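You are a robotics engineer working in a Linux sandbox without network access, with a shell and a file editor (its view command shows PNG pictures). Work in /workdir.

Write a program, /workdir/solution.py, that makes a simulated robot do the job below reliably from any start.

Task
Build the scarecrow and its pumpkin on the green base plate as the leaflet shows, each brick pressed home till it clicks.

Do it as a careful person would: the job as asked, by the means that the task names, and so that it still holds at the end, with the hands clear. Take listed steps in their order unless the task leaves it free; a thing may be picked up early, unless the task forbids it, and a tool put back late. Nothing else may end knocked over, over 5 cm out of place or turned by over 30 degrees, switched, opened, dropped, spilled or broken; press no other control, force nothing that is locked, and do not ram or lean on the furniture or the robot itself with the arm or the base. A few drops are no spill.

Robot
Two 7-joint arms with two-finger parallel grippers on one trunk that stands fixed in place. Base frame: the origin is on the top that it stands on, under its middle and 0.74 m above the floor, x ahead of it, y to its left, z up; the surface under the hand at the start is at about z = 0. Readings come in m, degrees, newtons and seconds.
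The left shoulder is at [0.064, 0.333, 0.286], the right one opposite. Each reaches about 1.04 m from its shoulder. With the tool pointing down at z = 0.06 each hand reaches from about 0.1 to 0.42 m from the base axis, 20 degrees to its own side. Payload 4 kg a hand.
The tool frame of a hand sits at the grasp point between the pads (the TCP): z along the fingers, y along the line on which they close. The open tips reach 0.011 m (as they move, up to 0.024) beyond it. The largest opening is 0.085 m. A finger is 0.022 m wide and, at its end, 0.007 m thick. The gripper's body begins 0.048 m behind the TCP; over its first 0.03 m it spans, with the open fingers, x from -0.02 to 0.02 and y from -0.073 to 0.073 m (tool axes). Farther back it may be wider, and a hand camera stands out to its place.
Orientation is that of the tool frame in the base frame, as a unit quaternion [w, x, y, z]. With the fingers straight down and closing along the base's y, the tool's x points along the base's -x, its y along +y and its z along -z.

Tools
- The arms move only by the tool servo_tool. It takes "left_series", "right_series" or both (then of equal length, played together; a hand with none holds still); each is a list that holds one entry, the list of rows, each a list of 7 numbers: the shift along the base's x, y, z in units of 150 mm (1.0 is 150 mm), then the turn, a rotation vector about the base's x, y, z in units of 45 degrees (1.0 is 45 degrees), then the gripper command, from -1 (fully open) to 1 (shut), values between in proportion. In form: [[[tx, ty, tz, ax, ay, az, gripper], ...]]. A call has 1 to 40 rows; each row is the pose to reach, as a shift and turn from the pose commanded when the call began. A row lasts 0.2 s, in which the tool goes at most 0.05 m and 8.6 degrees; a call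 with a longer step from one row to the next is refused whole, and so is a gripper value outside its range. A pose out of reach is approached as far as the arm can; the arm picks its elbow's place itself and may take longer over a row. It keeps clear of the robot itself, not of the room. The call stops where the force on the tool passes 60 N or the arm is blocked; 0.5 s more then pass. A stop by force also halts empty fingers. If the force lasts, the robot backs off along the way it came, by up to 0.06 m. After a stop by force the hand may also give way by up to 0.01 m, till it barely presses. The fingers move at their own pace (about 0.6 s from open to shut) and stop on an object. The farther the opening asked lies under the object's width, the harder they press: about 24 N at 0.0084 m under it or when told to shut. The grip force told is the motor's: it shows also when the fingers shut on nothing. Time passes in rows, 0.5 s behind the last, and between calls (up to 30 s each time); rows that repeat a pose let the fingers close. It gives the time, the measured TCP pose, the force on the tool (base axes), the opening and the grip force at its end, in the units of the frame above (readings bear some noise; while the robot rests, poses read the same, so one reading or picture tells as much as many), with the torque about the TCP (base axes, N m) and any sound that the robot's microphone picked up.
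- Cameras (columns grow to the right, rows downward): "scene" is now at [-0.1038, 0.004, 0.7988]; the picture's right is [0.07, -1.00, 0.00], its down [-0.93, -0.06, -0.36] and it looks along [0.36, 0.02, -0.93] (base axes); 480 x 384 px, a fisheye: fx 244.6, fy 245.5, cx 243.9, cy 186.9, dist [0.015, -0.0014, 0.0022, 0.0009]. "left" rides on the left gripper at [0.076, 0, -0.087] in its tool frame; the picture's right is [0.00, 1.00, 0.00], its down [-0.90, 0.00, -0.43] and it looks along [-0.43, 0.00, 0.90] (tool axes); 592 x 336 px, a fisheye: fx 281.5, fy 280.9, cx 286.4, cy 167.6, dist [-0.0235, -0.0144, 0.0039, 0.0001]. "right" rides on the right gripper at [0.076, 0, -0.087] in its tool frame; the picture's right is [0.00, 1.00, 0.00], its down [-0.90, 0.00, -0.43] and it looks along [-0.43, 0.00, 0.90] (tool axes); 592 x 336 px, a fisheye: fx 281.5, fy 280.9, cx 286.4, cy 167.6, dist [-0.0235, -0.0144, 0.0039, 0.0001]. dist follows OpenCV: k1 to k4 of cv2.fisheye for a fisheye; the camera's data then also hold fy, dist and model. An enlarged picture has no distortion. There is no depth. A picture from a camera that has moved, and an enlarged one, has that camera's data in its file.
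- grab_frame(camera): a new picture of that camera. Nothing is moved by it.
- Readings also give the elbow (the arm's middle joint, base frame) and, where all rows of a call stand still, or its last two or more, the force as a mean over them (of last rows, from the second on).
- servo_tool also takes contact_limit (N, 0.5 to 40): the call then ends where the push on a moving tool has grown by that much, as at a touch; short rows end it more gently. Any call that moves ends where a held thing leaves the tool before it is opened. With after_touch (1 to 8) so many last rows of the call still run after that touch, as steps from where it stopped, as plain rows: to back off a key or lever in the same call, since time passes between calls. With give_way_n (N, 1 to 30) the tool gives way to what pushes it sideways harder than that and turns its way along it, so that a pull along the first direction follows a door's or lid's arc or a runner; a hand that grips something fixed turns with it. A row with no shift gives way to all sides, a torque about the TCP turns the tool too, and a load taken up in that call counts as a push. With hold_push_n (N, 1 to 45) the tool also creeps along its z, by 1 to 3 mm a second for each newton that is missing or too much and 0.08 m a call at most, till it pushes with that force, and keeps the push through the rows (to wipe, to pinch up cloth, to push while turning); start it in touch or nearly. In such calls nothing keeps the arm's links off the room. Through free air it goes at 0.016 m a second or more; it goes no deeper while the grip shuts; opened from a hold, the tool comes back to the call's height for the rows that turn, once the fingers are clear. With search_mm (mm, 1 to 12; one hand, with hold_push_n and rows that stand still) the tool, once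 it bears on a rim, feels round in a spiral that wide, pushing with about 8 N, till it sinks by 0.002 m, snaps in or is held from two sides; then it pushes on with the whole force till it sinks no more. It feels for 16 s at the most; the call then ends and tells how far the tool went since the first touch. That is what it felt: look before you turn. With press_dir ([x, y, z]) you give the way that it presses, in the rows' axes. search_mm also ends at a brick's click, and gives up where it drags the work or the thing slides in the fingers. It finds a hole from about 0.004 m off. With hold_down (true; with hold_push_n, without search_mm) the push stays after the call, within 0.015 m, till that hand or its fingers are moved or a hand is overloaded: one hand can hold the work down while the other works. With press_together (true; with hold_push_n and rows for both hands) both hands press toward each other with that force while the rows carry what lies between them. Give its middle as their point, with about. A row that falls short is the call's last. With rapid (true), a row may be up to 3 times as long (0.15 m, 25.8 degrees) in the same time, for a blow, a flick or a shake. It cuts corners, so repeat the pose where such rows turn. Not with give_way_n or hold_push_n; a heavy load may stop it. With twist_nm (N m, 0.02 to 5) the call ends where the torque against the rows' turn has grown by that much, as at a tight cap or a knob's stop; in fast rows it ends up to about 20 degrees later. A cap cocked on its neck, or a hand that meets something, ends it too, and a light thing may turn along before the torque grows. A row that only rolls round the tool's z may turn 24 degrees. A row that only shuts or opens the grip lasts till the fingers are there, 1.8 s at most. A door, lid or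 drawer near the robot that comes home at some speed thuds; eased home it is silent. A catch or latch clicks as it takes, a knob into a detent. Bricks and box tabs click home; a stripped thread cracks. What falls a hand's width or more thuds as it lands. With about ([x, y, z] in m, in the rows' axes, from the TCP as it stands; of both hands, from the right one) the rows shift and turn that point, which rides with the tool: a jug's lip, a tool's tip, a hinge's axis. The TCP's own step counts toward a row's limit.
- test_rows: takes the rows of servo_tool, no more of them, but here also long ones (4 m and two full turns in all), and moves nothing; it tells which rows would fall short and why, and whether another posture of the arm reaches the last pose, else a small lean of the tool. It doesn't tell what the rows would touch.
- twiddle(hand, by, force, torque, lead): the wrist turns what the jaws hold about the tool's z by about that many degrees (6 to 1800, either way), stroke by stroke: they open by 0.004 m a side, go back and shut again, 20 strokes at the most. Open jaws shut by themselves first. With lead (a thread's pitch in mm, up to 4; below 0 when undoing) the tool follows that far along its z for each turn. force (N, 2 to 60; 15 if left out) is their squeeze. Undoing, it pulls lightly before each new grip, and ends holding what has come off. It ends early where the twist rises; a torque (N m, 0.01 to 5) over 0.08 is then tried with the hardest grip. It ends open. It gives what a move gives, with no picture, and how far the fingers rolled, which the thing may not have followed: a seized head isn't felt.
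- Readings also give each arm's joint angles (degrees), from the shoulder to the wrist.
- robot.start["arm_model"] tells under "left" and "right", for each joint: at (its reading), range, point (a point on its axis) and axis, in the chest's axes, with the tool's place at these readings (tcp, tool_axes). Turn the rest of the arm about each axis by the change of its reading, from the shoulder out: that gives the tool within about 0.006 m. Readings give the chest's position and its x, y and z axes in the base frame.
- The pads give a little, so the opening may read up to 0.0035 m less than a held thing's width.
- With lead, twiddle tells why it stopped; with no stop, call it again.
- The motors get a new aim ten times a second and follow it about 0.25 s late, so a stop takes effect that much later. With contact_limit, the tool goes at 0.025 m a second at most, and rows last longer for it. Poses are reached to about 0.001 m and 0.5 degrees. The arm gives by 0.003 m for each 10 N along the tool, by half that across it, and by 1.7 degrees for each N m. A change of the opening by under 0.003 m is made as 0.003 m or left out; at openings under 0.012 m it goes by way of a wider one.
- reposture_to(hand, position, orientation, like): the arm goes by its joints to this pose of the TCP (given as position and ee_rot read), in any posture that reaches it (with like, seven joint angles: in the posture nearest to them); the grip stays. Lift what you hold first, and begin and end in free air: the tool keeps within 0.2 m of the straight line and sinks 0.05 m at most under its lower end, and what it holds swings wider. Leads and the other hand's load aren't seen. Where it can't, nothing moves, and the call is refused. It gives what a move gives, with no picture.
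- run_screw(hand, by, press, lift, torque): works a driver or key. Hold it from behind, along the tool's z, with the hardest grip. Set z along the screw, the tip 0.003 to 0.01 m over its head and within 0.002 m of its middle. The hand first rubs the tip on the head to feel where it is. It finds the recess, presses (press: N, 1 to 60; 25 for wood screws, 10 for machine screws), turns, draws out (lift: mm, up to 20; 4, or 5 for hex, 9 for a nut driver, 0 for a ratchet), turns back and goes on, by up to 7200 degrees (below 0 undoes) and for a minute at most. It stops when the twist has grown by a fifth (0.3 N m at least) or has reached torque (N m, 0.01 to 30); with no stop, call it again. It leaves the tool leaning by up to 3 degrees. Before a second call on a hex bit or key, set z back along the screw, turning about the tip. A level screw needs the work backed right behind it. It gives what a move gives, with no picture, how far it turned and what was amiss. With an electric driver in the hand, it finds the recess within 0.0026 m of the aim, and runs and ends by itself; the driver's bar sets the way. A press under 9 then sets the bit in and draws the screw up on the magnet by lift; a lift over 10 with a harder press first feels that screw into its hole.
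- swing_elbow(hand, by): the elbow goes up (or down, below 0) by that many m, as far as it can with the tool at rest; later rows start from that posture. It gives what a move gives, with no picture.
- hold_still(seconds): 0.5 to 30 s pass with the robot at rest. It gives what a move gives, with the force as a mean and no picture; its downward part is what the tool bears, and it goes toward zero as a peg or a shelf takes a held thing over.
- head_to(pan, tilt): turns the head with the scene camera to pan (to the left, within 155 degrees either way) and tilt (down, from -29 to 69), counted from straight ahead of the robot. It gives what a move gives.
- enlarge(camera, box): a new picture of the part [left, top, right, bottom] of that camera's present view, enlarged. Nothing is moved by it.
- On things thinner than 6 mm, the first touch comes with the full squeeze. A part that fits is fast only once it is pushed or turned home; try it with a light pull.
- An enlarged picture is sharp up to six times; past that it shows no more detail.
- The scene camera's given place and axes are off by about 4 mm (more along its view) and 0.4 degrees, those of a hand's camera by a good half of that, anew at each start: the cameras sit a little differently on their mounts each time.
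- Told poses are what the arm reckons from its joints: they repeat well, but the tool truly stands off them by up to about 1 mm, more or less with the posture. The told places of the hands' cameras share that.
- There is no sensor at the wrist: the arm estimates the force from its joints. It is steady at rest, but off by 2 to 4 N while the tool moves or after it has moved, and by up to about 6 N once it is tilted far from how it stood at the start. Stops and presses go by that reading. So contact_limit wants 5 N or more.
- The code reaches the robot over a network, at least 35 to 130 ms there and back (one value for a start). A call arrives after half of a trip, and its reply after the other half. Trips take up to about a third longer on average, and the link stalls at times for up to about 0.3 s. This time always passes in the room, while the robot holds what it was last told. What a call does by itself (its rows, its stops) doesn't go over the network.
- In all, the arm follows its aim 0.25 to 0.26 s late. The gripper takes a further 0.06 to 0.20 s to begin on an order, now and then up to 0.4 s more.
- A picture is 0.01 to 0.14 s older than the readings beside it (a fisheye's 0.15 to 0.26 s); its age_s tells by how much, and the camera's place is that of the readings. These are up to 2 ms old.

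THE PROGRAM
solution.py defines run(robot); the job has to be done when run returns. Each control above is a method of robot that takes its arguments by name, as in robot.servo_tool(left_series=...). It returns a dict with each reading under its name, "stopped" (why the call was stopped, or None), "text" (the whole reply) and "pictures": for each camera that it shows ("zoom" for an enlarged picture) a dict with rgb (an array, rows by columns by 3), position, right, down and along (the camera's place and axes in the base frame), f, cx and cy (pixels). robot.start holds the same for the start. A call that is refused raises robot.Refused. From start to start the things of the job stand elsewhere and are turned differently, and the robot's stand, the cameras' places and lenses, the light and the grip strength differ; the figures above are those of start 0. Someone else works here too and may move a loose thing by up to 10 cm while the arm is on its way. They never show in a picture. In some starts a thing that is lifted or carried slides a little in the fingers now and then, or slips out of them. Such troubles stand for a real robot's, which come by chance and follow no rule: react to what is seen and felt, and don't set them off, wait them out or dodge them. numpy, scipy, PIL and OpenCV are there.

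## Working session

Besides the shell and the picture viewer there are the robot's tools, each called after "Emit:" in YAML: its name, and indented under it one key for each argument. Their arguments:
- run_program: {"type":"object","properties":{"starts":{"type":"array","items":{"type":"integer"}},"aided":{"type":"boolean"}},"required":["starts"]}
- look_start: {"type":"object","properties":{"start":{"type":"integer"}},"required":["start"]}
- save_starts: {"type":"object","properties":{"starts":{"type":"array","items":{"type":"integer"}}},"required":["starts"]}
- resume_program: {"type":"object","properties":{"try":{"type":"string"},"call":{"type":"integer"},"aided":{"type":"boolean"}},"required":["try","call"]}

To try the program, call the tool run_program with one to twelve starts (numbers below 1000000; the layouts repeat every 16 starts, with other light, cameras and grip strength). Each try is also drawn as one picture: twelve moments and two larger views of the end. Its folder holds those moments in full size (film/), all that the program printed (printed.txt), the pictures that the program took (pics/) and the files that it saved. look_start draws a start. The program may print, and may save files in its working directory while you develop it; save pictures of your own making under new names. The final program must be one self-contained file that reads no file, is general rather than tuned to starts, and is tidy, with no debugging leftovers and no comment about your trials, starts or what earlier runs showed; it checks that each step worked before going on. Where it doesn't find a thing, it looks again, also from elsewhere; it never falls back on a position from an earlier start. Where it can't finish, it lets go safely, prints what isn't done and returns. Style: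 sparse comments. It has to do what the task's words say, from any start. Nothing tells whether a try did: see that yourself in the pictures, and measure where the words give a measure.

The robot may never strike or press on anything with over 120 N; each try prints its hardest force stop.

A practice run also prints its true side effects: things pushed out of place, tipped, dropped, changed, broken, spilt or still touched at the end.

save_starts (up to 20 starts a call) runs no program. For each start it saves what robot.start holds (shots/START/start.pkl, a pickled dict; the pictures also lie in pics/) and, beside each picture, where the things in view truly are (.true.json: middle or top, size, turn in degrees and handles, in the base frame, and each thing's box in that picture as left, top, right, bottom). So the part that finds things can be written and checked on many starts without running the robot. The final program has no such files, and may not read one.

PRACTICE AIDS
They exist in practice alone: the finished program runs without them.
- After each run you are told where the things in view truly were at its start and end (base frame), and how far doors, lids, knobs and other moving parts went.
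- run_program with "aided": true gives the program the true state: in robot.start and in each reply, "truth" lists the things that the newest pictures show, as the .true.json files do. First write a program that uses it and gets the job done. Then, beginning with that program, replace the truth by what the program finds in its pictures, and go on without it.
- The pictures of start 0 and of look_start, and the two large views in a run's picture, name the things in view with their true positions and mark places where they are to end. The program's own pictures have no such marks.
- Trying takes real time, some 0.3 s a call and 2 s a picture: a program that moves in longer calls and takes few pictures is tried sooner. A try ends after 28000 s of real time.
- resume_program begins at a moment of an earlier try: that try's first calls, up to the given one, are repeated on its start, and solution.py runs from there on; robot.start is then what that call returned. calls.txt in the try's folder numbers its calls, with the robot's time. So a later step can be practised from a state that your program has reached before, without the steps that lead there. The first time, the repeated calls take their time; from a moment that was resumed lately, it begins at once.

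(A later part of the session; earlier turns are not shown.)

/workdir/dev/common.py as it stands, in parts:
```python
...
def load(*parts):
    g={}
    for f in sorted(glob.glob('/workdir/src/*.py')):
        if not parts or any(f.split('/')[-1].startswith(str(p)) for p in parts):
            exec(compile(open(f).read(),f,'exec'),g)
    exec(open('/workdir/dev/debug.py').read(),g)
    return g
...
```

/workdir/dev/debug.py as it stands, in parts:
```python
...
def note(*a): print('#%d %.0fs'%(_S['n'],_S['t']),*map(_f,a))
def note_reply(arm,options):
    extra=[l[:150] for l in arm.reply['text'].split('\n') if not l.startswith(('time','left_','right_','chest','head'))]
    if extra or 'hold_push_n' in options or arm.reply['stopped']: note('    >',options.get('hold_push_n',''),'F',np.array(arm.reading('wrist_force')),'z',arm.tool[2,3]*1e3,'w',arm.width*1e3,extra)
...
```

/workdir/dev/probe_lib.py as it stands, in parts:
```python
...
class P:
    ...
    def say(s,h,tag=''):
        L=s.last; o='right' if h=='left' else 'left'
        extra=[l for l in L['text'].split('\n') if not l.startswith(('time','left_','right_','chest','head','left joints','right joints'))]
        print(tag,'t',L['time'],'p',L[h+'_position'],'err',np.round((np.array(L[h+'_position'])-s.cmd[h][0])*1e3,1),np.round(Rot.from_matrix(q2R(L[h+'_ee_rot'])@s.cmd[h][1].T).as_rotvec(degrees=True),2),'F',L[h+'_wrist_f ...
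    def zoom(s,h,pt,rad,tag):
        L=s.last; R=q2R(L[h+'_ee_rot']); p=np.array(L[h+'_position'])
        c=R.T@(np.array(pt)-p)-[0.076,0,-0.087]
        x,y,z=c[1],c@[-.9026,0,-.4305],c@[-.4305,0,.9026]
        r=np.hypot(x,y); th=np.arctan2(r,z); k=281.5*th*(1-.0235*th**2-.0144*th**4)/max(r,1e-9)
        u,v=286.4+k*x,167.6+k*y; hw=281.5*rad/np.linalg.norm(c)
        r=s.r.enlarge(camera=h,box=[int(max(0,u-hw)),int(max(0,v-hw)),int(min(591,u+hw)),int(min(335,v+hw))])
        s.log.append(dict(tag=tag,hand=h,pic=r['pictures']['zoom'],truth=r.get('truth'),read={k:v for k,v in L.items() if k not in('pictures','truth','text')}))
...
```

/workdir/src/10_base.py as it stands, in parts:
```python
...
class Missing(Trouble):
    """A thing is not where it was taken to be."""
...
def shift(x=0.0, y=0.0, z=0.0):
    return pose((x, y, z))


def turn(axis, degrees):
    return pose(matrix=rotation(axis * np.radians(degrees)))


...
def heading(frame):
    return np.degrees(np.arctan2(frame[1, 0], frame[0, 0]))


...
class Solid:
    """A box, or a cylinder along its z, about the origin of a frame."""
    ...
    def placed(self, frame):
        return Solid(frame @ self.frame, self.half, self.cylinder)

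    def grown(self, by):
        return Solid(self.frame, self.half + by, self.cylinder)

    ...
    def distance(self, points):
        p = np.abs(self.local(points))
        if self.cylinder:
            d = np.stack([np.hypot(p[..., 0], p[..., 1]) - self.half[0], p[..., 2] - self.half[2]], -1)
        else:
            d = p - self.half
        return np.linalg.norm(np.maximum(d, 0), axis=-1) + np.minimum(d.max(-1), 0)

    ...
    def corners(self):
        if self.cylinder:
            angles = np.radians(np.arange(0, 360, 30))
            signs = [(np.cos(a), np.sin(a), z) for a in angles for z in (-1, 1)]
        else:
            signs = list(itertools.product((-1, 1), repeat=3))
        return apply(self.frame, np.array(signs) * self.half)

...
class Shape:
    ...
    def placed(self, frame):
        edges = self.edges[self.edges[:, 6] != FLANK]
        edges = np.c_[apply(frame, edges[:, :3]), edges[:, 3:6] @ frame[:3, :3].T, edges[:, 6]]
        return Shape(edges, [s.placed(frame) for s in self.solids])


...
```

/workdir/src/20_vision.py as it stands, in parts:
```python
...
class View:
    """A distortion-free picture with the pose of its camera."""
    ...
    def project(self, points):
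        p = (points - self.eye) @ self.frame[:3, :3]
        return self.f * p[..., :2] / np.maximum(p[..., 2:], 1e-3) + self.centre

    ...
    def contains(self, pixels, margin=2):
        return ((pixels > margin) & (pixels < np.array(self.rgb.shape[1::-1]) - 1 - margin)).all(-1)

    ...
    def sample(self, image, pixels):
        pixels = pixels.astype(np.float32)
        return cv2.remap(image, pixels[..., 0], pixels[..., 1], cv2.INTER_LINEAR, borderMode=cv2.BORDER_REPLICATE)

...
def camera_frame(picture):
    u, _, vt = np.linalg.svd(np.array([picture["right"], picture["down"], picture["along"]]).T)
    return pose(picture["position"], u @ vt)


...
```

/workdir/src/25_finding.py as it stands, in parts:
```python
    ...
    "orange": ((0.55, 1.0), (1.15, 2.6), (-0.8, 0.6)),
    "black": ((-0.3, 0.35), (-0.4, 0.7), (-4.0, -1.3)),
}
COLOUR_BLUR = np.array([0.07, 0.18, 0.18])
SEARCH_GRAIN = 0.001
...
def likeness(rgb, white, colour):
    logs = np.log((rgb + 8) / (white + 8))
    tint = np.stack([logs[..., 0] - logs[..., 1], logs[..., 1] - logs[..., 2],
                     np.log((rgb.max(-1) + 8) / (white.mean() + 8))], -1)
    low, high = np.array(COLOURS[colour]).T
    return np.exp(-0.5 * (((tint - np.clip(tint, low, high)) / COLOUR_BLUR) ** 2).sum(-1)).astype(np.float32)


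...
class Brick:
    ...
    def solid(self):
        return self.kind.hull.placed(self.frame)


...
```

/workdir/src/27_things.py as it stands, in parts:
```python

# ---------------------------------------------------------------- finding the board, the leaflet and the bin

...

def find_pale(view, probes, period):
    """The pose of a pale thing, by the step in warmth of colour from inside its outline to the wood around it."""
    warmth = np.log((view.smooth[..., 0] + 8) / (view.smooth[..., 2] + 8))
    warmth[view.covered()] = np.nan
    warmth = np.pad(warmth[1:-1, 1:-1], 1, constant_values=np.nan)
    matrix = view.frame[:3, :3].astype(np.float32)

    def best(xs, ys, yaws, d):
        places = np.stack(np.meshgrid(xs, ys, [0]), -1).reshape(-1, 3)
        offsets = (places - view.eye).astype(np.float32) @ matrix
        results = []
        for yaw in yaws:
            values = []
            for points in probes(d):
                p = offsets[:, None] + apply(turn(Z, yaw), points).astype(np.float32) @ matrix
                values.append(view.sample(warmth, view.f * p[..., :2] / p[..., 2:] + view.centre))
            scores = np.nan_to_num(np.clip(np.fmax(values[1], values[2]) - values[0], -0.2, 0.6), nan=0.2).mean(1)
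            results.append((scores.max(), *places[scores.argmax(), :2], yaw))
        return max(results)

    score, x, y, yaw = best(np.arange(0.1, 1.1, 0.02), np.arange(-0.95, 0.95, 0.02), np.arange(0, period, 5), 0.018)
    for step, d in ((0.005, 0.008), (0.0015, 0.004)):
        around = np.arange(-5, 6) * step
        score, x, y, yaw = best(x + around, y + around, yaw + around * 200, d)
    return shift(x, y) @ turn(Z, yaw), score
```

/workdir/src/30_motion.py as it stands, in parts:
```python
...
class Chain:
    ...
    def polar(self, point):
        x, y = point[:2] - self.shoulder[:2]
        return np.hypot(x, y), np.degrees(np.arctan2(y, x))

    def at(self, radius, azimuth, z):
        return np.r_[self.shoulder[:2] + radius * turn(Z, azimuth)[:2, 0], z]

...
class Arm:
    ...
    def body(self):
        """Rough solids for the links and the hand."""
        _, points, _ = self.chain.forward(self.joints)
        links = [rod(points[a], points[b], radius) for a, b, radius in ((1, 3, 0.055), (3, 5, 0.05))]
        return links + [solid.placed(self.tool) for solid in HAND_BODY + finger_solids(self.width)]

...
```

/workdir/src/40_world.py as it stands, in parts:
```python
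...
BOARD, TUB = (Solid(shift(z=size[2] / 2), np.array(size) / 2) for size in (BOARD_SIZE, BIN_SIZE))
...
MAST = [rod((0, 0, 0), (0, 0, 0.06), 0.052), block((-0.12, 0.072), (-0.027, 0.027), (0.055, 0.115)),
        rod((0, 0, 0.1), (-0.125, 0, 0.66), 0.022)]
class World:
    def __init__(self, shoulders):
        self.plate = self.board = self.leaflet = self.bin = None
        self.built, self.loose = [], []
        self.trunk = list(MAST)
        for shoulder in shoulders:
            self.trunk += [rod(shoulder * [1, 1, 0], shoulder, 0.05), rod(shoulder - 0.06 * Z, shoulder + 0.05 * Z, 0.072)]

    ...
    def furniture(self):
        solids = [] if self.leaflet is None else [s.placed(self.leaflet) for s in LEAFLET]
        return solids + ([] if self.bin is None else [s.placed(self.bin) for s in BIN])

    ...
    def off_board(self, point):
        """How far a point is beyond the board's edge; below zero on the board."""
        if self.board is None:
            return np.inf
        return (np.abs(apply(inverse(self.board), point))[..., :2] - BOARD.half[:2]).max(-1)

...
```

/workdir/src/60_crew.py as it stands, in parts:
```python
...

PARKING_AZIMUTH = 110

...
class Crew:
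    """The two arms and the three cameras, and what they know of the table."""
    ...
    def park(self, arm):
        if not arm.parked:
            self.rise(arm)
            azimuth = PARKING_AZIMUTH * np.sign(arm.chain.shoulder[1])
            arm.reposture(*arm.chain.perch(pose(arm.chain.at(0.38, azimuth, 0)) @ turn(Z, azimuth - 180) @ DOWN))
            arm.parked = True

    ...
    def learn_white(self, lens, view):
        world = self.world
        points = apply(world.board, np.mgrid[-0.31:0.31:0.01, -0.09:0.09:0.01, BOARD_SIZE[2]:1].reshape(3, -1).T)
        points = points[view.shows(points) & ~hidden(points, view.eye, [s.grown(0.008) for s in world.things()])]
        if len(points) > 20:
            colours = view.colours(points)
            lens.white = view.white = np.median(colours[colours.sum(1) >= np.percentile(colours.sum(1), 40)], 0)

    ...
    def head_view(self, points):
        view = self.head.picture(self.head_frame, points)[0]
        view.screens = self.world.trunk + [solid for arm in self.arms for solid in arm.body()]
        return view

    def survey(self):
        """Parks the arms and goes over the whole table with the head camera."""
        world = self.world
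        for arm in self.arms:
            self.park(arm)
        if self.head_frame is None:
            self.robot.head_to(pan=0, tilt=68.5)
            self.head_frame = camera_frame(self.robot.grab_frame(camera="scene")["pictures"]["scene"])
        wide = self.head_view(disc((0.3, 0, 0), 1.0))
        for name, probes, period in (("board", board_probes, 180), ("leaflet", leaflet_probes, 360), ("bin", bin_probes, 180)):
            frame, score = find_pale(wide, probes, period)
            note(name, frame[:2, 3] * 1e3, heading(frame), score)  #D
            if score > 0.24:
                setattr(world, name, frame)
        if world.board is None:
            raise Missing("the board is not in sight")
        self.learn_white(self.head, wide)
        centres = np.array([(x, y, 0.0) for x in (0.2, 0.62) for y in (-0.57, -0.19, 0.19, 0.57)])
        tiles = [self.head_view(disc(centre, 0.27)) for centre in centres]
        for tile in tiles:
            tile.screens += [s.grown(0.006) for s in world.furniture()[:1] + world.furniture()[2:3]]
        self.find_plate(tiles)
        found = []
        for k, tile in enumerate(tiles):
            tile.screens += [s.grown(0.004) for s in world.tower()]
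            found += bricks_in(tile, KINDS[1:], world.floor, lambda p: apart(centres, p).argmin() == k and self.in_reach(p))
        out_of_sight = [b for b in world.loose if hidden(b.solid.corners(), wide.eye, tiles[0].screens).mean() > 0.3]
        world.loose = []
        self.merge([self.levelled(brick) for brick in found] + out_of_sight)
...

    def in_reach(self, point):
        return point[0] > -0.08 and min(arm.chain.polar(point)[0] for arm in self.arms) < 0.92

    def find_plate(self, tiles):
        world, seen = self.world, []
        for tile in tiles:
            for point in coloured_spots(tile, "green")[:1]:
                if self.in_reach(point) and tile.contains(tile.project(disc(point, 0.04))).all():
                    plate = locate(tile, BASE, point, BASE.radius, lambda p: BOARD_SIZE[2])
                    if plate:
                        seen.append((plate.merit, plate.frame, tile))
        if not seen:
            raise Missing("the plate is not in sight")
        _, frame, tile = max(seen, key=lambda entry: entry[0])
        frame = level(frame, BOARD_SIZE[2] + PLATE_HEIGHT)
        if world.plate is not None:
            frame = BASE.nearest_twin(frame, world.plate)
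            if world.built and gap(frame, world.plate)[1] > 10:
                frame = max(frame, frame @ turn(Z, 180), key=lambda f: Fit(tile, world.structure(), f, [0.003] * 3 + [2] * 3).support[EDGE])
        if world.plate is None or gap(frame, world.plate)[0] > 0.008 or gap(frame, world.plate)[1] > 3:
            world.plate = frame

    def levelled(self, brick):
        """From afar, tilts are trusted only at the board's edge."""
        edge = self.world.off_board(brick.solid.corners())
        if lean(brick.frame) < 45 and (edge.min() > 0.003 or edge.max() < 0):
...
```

```bash
cd /workdir && wc -l src/*.py | tail -12; grep -v "joints allow" runs/010_start4/printed.txt | head -32 | cut -c1-330; grep -m3 "F \[.*click" runs/010_start4/printed.txt; python3 - <<'EOF'
import cv2,glob,numpy as np
f=sorted(glob.glob('/workdir/runs/010_start4/pics/*zoom.png'))[:9]
t=[cv2.imread(x) for x in f]
w=cv2.resize(t[0][90:330,60:480],None,fx=2,fy=2,interpolation=cv2.INTER_CUBIC)
cv2.imwrite('/tmp/a.png',np.hstack([w,t[2],t[1]]))
EOF
```

```text
  283 src/10_base.py
   59 src/15_hand.py
  145 src/20_vision.py
  174 src/25_finding.py
   54 src/27_things.py
  247 src/30_motion.py
   96 src/40_world.py
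  232 src/50_planning.py
  264 src/60_crew.py
  203 src/70_job.py
 1757 total
#9 21s board [327 -228] 90.40 0.30
#9 21s leaflet [586 -135] -94.00 0.30
#9 21s bin [922 855] 10.30 0.44
#17 21s plate [360 -189 15] 11.24
#17 21s 18 blue 2x6 443,22 11 0.85; orange round 155,-77 0 0.81; blue 2x2 444,-64 16 0.77; red 2x8 311,-46 0 0.77; orange round 230,106 18 0.74; black 2x4 plate 308,-540 1 0.74; blue 2x2 349,125 3 0.72; red 2x4 362,-458 0 0.71; yellow 2x2 402,-290 0 0.69; yellow 2x2 209,23 23 0.69; yellow 2x2 -75,-83 0 0.54; black 2x4 plate 886,
#17 21s facing [np.float64(1.6), np.float64(1.4)]
#17 21s plan left brown 2x3 brick [61 662 9.60] -> left boot cost 0.61 tilt 0.00 w 47
#21 64s structure 2 [0.87 0.94] 1.00
#27 77s calibration left [1.65 2.48 4.73] [0.06 -0.07 -0.06] worst 0.95 [0.87 0.94] [0.85 0.96] [164 151 130]
#27 77s plan left brown 2x3 brick [59 661 9.60] -> left boot cost 0.21 tilt 0.00 w 47
#33 95s !! the brown 2x3 brick is not where it was
#37 104s board [324 -228] 90.40 0.30
#37 104s leaflet [584 -135] -94.00 0.30
#37 104s bin [903 850] 8.30 0.43
#45 104s plate [358 -190 15] -168.76
#45 104s 17 blue 2x6 438,21 12 0.86; orange round 152,-77 0 0.82; blue 2x2 442,-65 16 0.78; red 2x8 309,-47 0 0.77; orange round 227,105 19 0.74; black 2x4 plate 309,-545 0 0.74; blue 2x2 346,125 3 0.72; yellow 2x2 206,22 21 0.71; red 2x4 359,-458 0 0.71; yellow 2x2 399,-291 0 0.68; yellow 2x2 -77,-84 0 0.53; yellow 2x2 -77,87 0
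#45 104s plan right brown 2x3 brick [41 -441 9.60] -> left boot cost 2.51 tilt 32.00 w 63
#55 150s structure 2 [0.87 0.91] 1.00
#55 150s calibration right [1.28 3.16 1.09] [0.03 -0.00 -0.02] worst 1.05 [0.79 0.92] [0.87 0.91] [135 121 98]
#55 150s plan right brown 2x3 brick [41 -441 9.60] -> left boot cost 2.11 tilt 32.00 w 63
#63 175s   seen [3.03 -3.73 -0.69] z -0.83 lean 0.32 merit 1.87
#63 175s plan right brown 2x3 brick [44 -444 8.91] -> left boot cost 2.12 tilt 31.96 w 63
#71 188s   sight miss [-2.02 0.72 47 0.62 -0.13 -0.63] slid [1.60 0.60] plate [1.60 0.30] sup [0.88 0.72] 0.64 [0.95 0.94]
#73 190s   sight miss [-0.53 -0.67 7.43 -1.45 0.17 -0.07] slid [0.00 1.30] plate [0.40 0.20] sup [0.78 0.72] 0.60 [0.98 0.87]
#76 194s   sight miss [-0.33 0.10 0.88 0.48 1.05 0.44] slid [0.80 1.70] plate [0.50 0.10] sup [0.86 0.64] 0.62 [0.98 0.87]
#78 197s   clicks 1
#78 197s plan right brown 2x3 brick [831 -542 9.60] -> right boot cost 2.09 tilt 32.00 w 63
#84 221s !! the brown 2x3 brick is not where it was
#88 234s board [324 -228] 90.40 0.29
#88 234s leaflet [584 -135] -94.00 0.30
#88 234s bin [303 -18] 91.30 0.40
#96 234s plate [358 -190 15] -168.56
#75 194s     > 21 F [-2.40 -0.90 21] z 43.80 w 47.60 ["right joints allow a turn about the tool's z of: [320.0, -60.0]", 'heard: click']
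```

View /tmp/a.png

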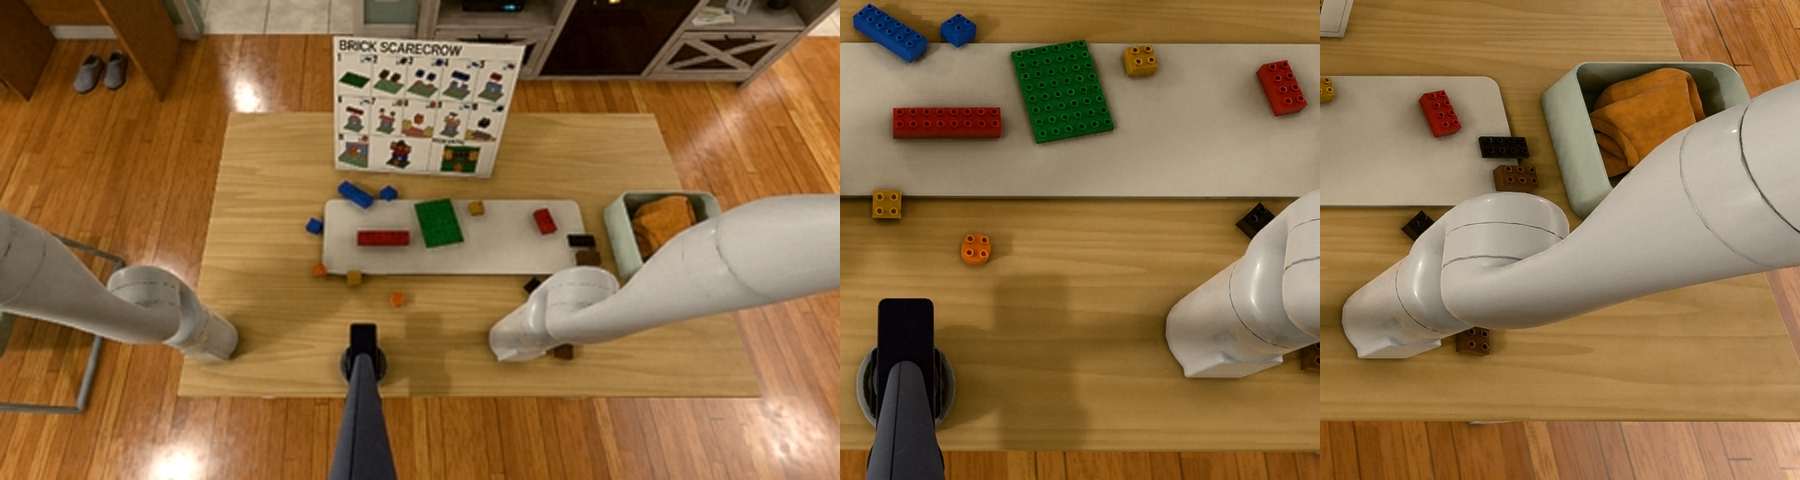

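```bash
cd /workdir && python3 - <<'EOF'
f='/workdir/src/25_finding.py'; s=open(f).read()
s=s.replace('''(-4.0, -1.3)),
}''','''(-4.0, -1.3)),
    "table": ((0.15, 0.27), (0.4, 1.0), (-0.7, 0.4)),
}''')
open(f,'w').write(s)
f='/workdir/src/27_things.py'; s=open(f).read()
s=s.replace("def find_pale(view, probes, period):","def find_pale(view, probes, period, allowed):")
s=s.replace('''        offsets = (places - view.eye)''','''        places = places[allowed(places)] if d > 0.01 else places
        offsets = (places - view.eye)''')
s=s.replace("# ---------------------------------------------------------------- finding the board, the leaflet and the bin","# ---------------------------------------------------------------- finding the board, the table, the leaflet and the bin")
s+='''

def find_table(view, board):
    """A flat solid round the stretch of pale wood that the board lies on."""
    grid = np.mgrid[-0.4:1.5:0.01, -1.2:1.2:0.01, 0:1].transpose(1, 2, 3, 0)[:, :, 0]
    pixels = view.project(grid)
    wood = likeness(view.sample(view.smooth, pixels), view.white, "table") * view.contains(pixels)
    wood = (cv2.GaussianBlur(wood, (0, 0), 1.5) > 0.7).astype(np.uint8)
    wood = cv2.morphologyEx(wood, cv2.MORPH_OPEN, np.ones((5, 5)))
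    near_board = board.distance(grid) < 0.06
    labels = cv2.connectedComponents(wood | near_board)[1]
    points = grid[labels == labels[near_board][0]]
    middle, size, angle = cv2.minAreaRect(points[:, :2].astype(np.float32))
    return Solid(shift(*middle) @ turn(Z, angle), (size[0] / 2 + 0.015, size[1] / 2 + 0.015, 0.2))
'''
open(f,'w').write(s)
f='/workdir/src/60_crew.py'; s=open(f).read()
s=s.replace("PARKING_AZIMUTH = 110","PARKING_AZIMUTH = 135").replace("arm.chain.at(0.38, azimuth, 0)","arm.chain.at(0.5, azimuth, 0)")
a=s.index("        for name, probes, period in"); b=s.index("        centres = np.array")
s=s[:a]+"        self.find_furniture(wide)\n"+s[b:]
s=s.replace('''    def in_reach(self, point):
        return point[0] > -0.08 and min(arm.chain.polar(point)[0] for arm in self.arms) < 0.92
''','''    def in_reach(self, point):
        return point[0] > -0.03 and self.world.table.distance(point) < 0

    def find_furniture(self, view):
        world = self.world
        board, score = find_pale(view, board_probes, 180, lambda places: np.abs(places[:, 1]) < 0.6)
        note("board", board[:2, 3] * 1e3, heading(board), score)  #D
        if score > 0.2:
            world.board = board
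        if world.board is None:
            raise Missing("the board is not in sight")
        self.learn_white(self.head, view)
        world.table = find_table(view, BOARD.placed(world.board))

        def beside_board(places):
            return (world.table.distance(places) < 0.02) & (world.off_board(places) > 0.07)

        world.leaflet = world.bin = None
        for name, probes, period in (("leaflet", leaflet_probes, 360), ("bin", bin_probes, 180)):
            frame, score = find_pale(view, probes, period, beside_board)
            note(name, frame[:2, 3] * 1e3, heading(frame), score)  #D
            if score > 0.2:
                setattr(world, name, frame)
                view.screens = view.screens + world.furniture()
''')
s=s.replace('''        view.screens = self.world.trunk + [solid for arm in self.arms for solid in arm.body()]
''','''        arms = self.world.trunk[len(MAST):] + [solid for arm in self.arms for solid in arm.body()]
        view.screens = MAST + [solid.grown(-0.25 * solid.half.min()) for solid in arms]
''')
s=s.replace("[s.grown(0.006) for s in world.furniture()[:1] + world.furniture()[2:3]]","[s.grown(0.003) for s in world.furniture()]")
open(f,'w').write(s)
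f='/workdir/src/40_world.py'; s=open(f).read()
s=s.replace("self.plate = self.board = self.leaflet = self.bin = None","self.plate = self.board = self.table = self.leaflet = self.bin = None")
open(f,'w').write(s)
f='/workdir/dev/debug.py'; s=open(f).read()
s=s.replace("'chest','head'))","'chest','head','left joints','right joints'))")
open(f,'w').write(s)
EOF
cat > /tmp/t10.py <<'EOF'
import sys; sys.path.insert(0,'/workdir/dev')
from common import *
g=load(); globals().update(g); g['note']=lambda *a: print(*map(g['_f'],a),end=' | ')
def pin(p):
    f=200.; u=(np.mgrid[0:480,0:560][::-1].transpose(1,2,0)-[280,240])/f
    r=np.linalg.norm(u,axis=2,keepdims=True)+1e-9; a=np.arctan(r); b=a*(1+sum(k*a**(2*n+2) for n,k in enumerate(p['dist'])))
    m=(u/r*b*p['f']+[p['cx'],p['cy']]).astype(np.float32)
    return View(cv2.remap(p['rgb'],m[...,0],m[...,1],cv2.INTER_LINEAR),camera_frame(p),f,280,240)
for i in sys.argv[1:]:
    class R: pass
    r=R(); r.start=pickle.load(open(f'shots/{i}/start.pkl','rb'))
    c=Crew(r); v=pin(r.start['pictures']['scene'])
    arms=c.world.trunk[3:]+[s for a in c.arms for s in a.body()]
    v.screens=MAST+[s.grown(-.25*s.half.min()) for s in arms]
    print(i,end=' '); c.find_furniture(v); P=c.world.table.corners(); print('table',(P.min(0)[:2]*100).round(),(P.max(0)[:2]*100).round())
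EOF
export OMP_NUM_THREADS=1 OPENBLAS_NUM_THREADS=1; python3 /tmp/t10.py 0 1 2 3 5 8 10 11 13 14 19 24 29 38
```

```text
0 board [331 -138] 90.60 0.25 | leaflet [565 -140] -100.40 0.29 | bin [746 -630] 172.10 0.35 | table [-15. -81.] [82. 51.]
1 board [317 -233] 91.00 0.29 | leaflet [585 -313] -89.60 0.21 | bin [298 -736] 94.80 0.35 | table [-19. -87.] [76. 42.]
2 board [331 -235] 89.00 0.29 | leaflet [570 -172] -88.90 0.34 | bin [769 -705] 93.70 0.36 | table [-28. -90.] [81. 44.]
3 board [322 174] 90.30 0.37 | leaflet [561 201] -88.40 0.23 | bin [305 -328] 88.50 0.56 | table [-11. -48.] [78. 82.]
5 board [327 -219] 91.00 0.29 | leaflet [590 -181] -91.90 0.28 | bin [318 -742] 0.30 0.38 | table [ -8. -85.] [76. 42.]
8 board [399 -15] 1.00 0.30 | leaflet [376 234] 0.90 0.19 | bin [245 248] 93.50 0.42 | table [-26. -42.] [105.  40.]
10 board [329 -230] 90.30 0.30 | leaflet [542 -228] -88.60 0.25 | bin [319 -752] 2.20 0.39 | table [ -8. -90.] [78. 42.]
11 board [327 -232] 89.30 0.29 | leaflet [587 -203] -91.60 0.22 | bin [396 -758] 55.30 0.31 | table [-11. -82.] [78. 56.]
13 board [481 -16] 0.60 0.26 | leaflet [434 290] -0.40 0.22 | bin [928 -237] 85.90 0.29 | table [-12. -42.] [89. 40.]
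14 board [327 177] 89.40 0.32 | leaflet [567 45] -87.40 0.28 | bin [309 -322] 89.40 0.57 | table [-15. -47.] [78. 83.]
19 board [322 171] 89.70 0.37 | leaflet [560 197] -88.00 0.22 | bin [304 -330] 89.50 0.56 | table [-12. -48.] [78. 86.]
24 board [394 -23] -0.30 0.27 | leaflet [372 225] 0.30 0.21 | bin [886 -51] -2.00 0.40 | table [-30. -43.] [99. 41.]
29 board [481 -23] 0.30 0.25 | leaflet [438 289] -1.10 0.24 | bin [930 -249] 83.80 0.33 | table [-18. -44.] [100.  41.]
38 board [324 -230] 90.30 0.32 | leaflet [567 -203] -92.00 0.30 | bin [312 -727] 4.60 0.31 | table [-10. -84.] [77. 43.]
```

```bash
cd /workdir && ls -la . src dev runs && wc -l src/*.py
```

```text
.:
total 120
drwxr-xr-x  8 agent agent  4096 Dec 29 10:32 .
drwxr-xr-x 22 root  root   4096 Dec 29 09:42 ..
drwxr-xr-x  2 agent agent  4096 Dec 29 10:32 dev
drwxr-xr-x  2 agent agent  4096 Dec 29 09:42 pics
drwxr-xr-x 10 agent agent  4096 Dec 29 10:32 runs
drwxr-xr-x 28 agent agent  4096 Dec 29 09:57 shots
-rw-r--r--  1 agent agent 83674 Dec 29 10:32 solution.py
drwxr-xr-x  2 agent agent  4096 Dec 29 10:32 src
drwxr-xr-x  3 agent agent  4096 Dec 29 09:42 start0

dev:
total 28
drwxr-xr-x 2 agent agent 4096 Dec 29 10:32 .
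drwxr-xr-x 8 agent agent 4096 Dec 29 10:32 ..
-rwxr-xr-x 1 agent agent  313 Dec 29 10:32 build.sh
-rw-r--r-- 1 agent agent 2815 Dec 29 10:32 common.py
-rw-r--r-- 1 agent agent 1942 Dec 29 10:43 debug.py
-rw-r--r-- 1 agent agent 1349 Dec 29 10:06 probe2.py
-rw-r--r-- 1 agent agent 3770 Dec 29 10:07 probe_lib.py

runs:
total 40
drwxr-xr-x 10 agent agent 4096 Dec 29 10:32 .
drwxr-xr-x  8 agent agent 4096 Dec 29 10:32 ..
drwxr-xr-x  4 agent agent 4096 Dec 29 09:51 002_start6
drwxr-xr-x  4 agent agent 4096 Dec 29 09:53 003_start6
drwxr-xr-x  4 agent agent 4096 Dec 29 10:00 005_start8
drwxr-xr-x  4 agent agent 4096 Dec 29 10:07 006_start8
drwxr-xr-x  4 agent agent 4096 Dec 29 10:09 007_start8
drwxr-xr-x  4 agent agent 4096 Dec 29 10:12 008_start12
drwxr-xr-x  4 agent agent 4096 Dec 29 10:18 009_start3
drwxr-xr-x  4 agent agent 4096 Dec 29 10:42 010_start4

src:
total 108
drwxr-xr-x 2 agent agent  4096 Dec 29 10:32 .
drwxr-xr-x 8 agent agent  4096 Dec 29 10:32 ..
-rw-r--r-- 1 agent agent  9896 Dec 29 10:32 10_base.py
-rw-r--r-- 1 agent agent  2550 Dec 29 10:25 15_hand.py
-rw-r--r-- 1 agent agent  7138 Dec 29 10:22 20_vision.py
-rw-r--r-- 1 agent agent  8995 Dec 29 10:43 25_finding.py
-rw-r--r-- 1 agent agent  3304 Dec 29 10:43 27_things.py
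-rw-r--r-- 1 agent agent 11916 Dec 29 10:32 30_motion.py
-rw-r--r-- 1 agent agent  4405 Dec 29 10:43 40_world.py
-rw-r--r-- 1 agent agent 11676 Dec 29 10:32 50_planning.py
-rw-r--r-- 1 agent agent 14138 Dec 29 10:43 60_crew.py
-rw-r--r-- 1 agent agent  9336 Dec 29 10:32 70_job.py
  283 src/10_base.py
   59 src/15_hand.py
  145 src/20_vision.py
  175 src/25_finding.py
   69 src/27_things.py
  247 src/30_motion.py
   96 src/40_world.py
  232 src/50_planning.py
  280 src/60_crew.py
  203 src/70_job.py
 1789 total
```

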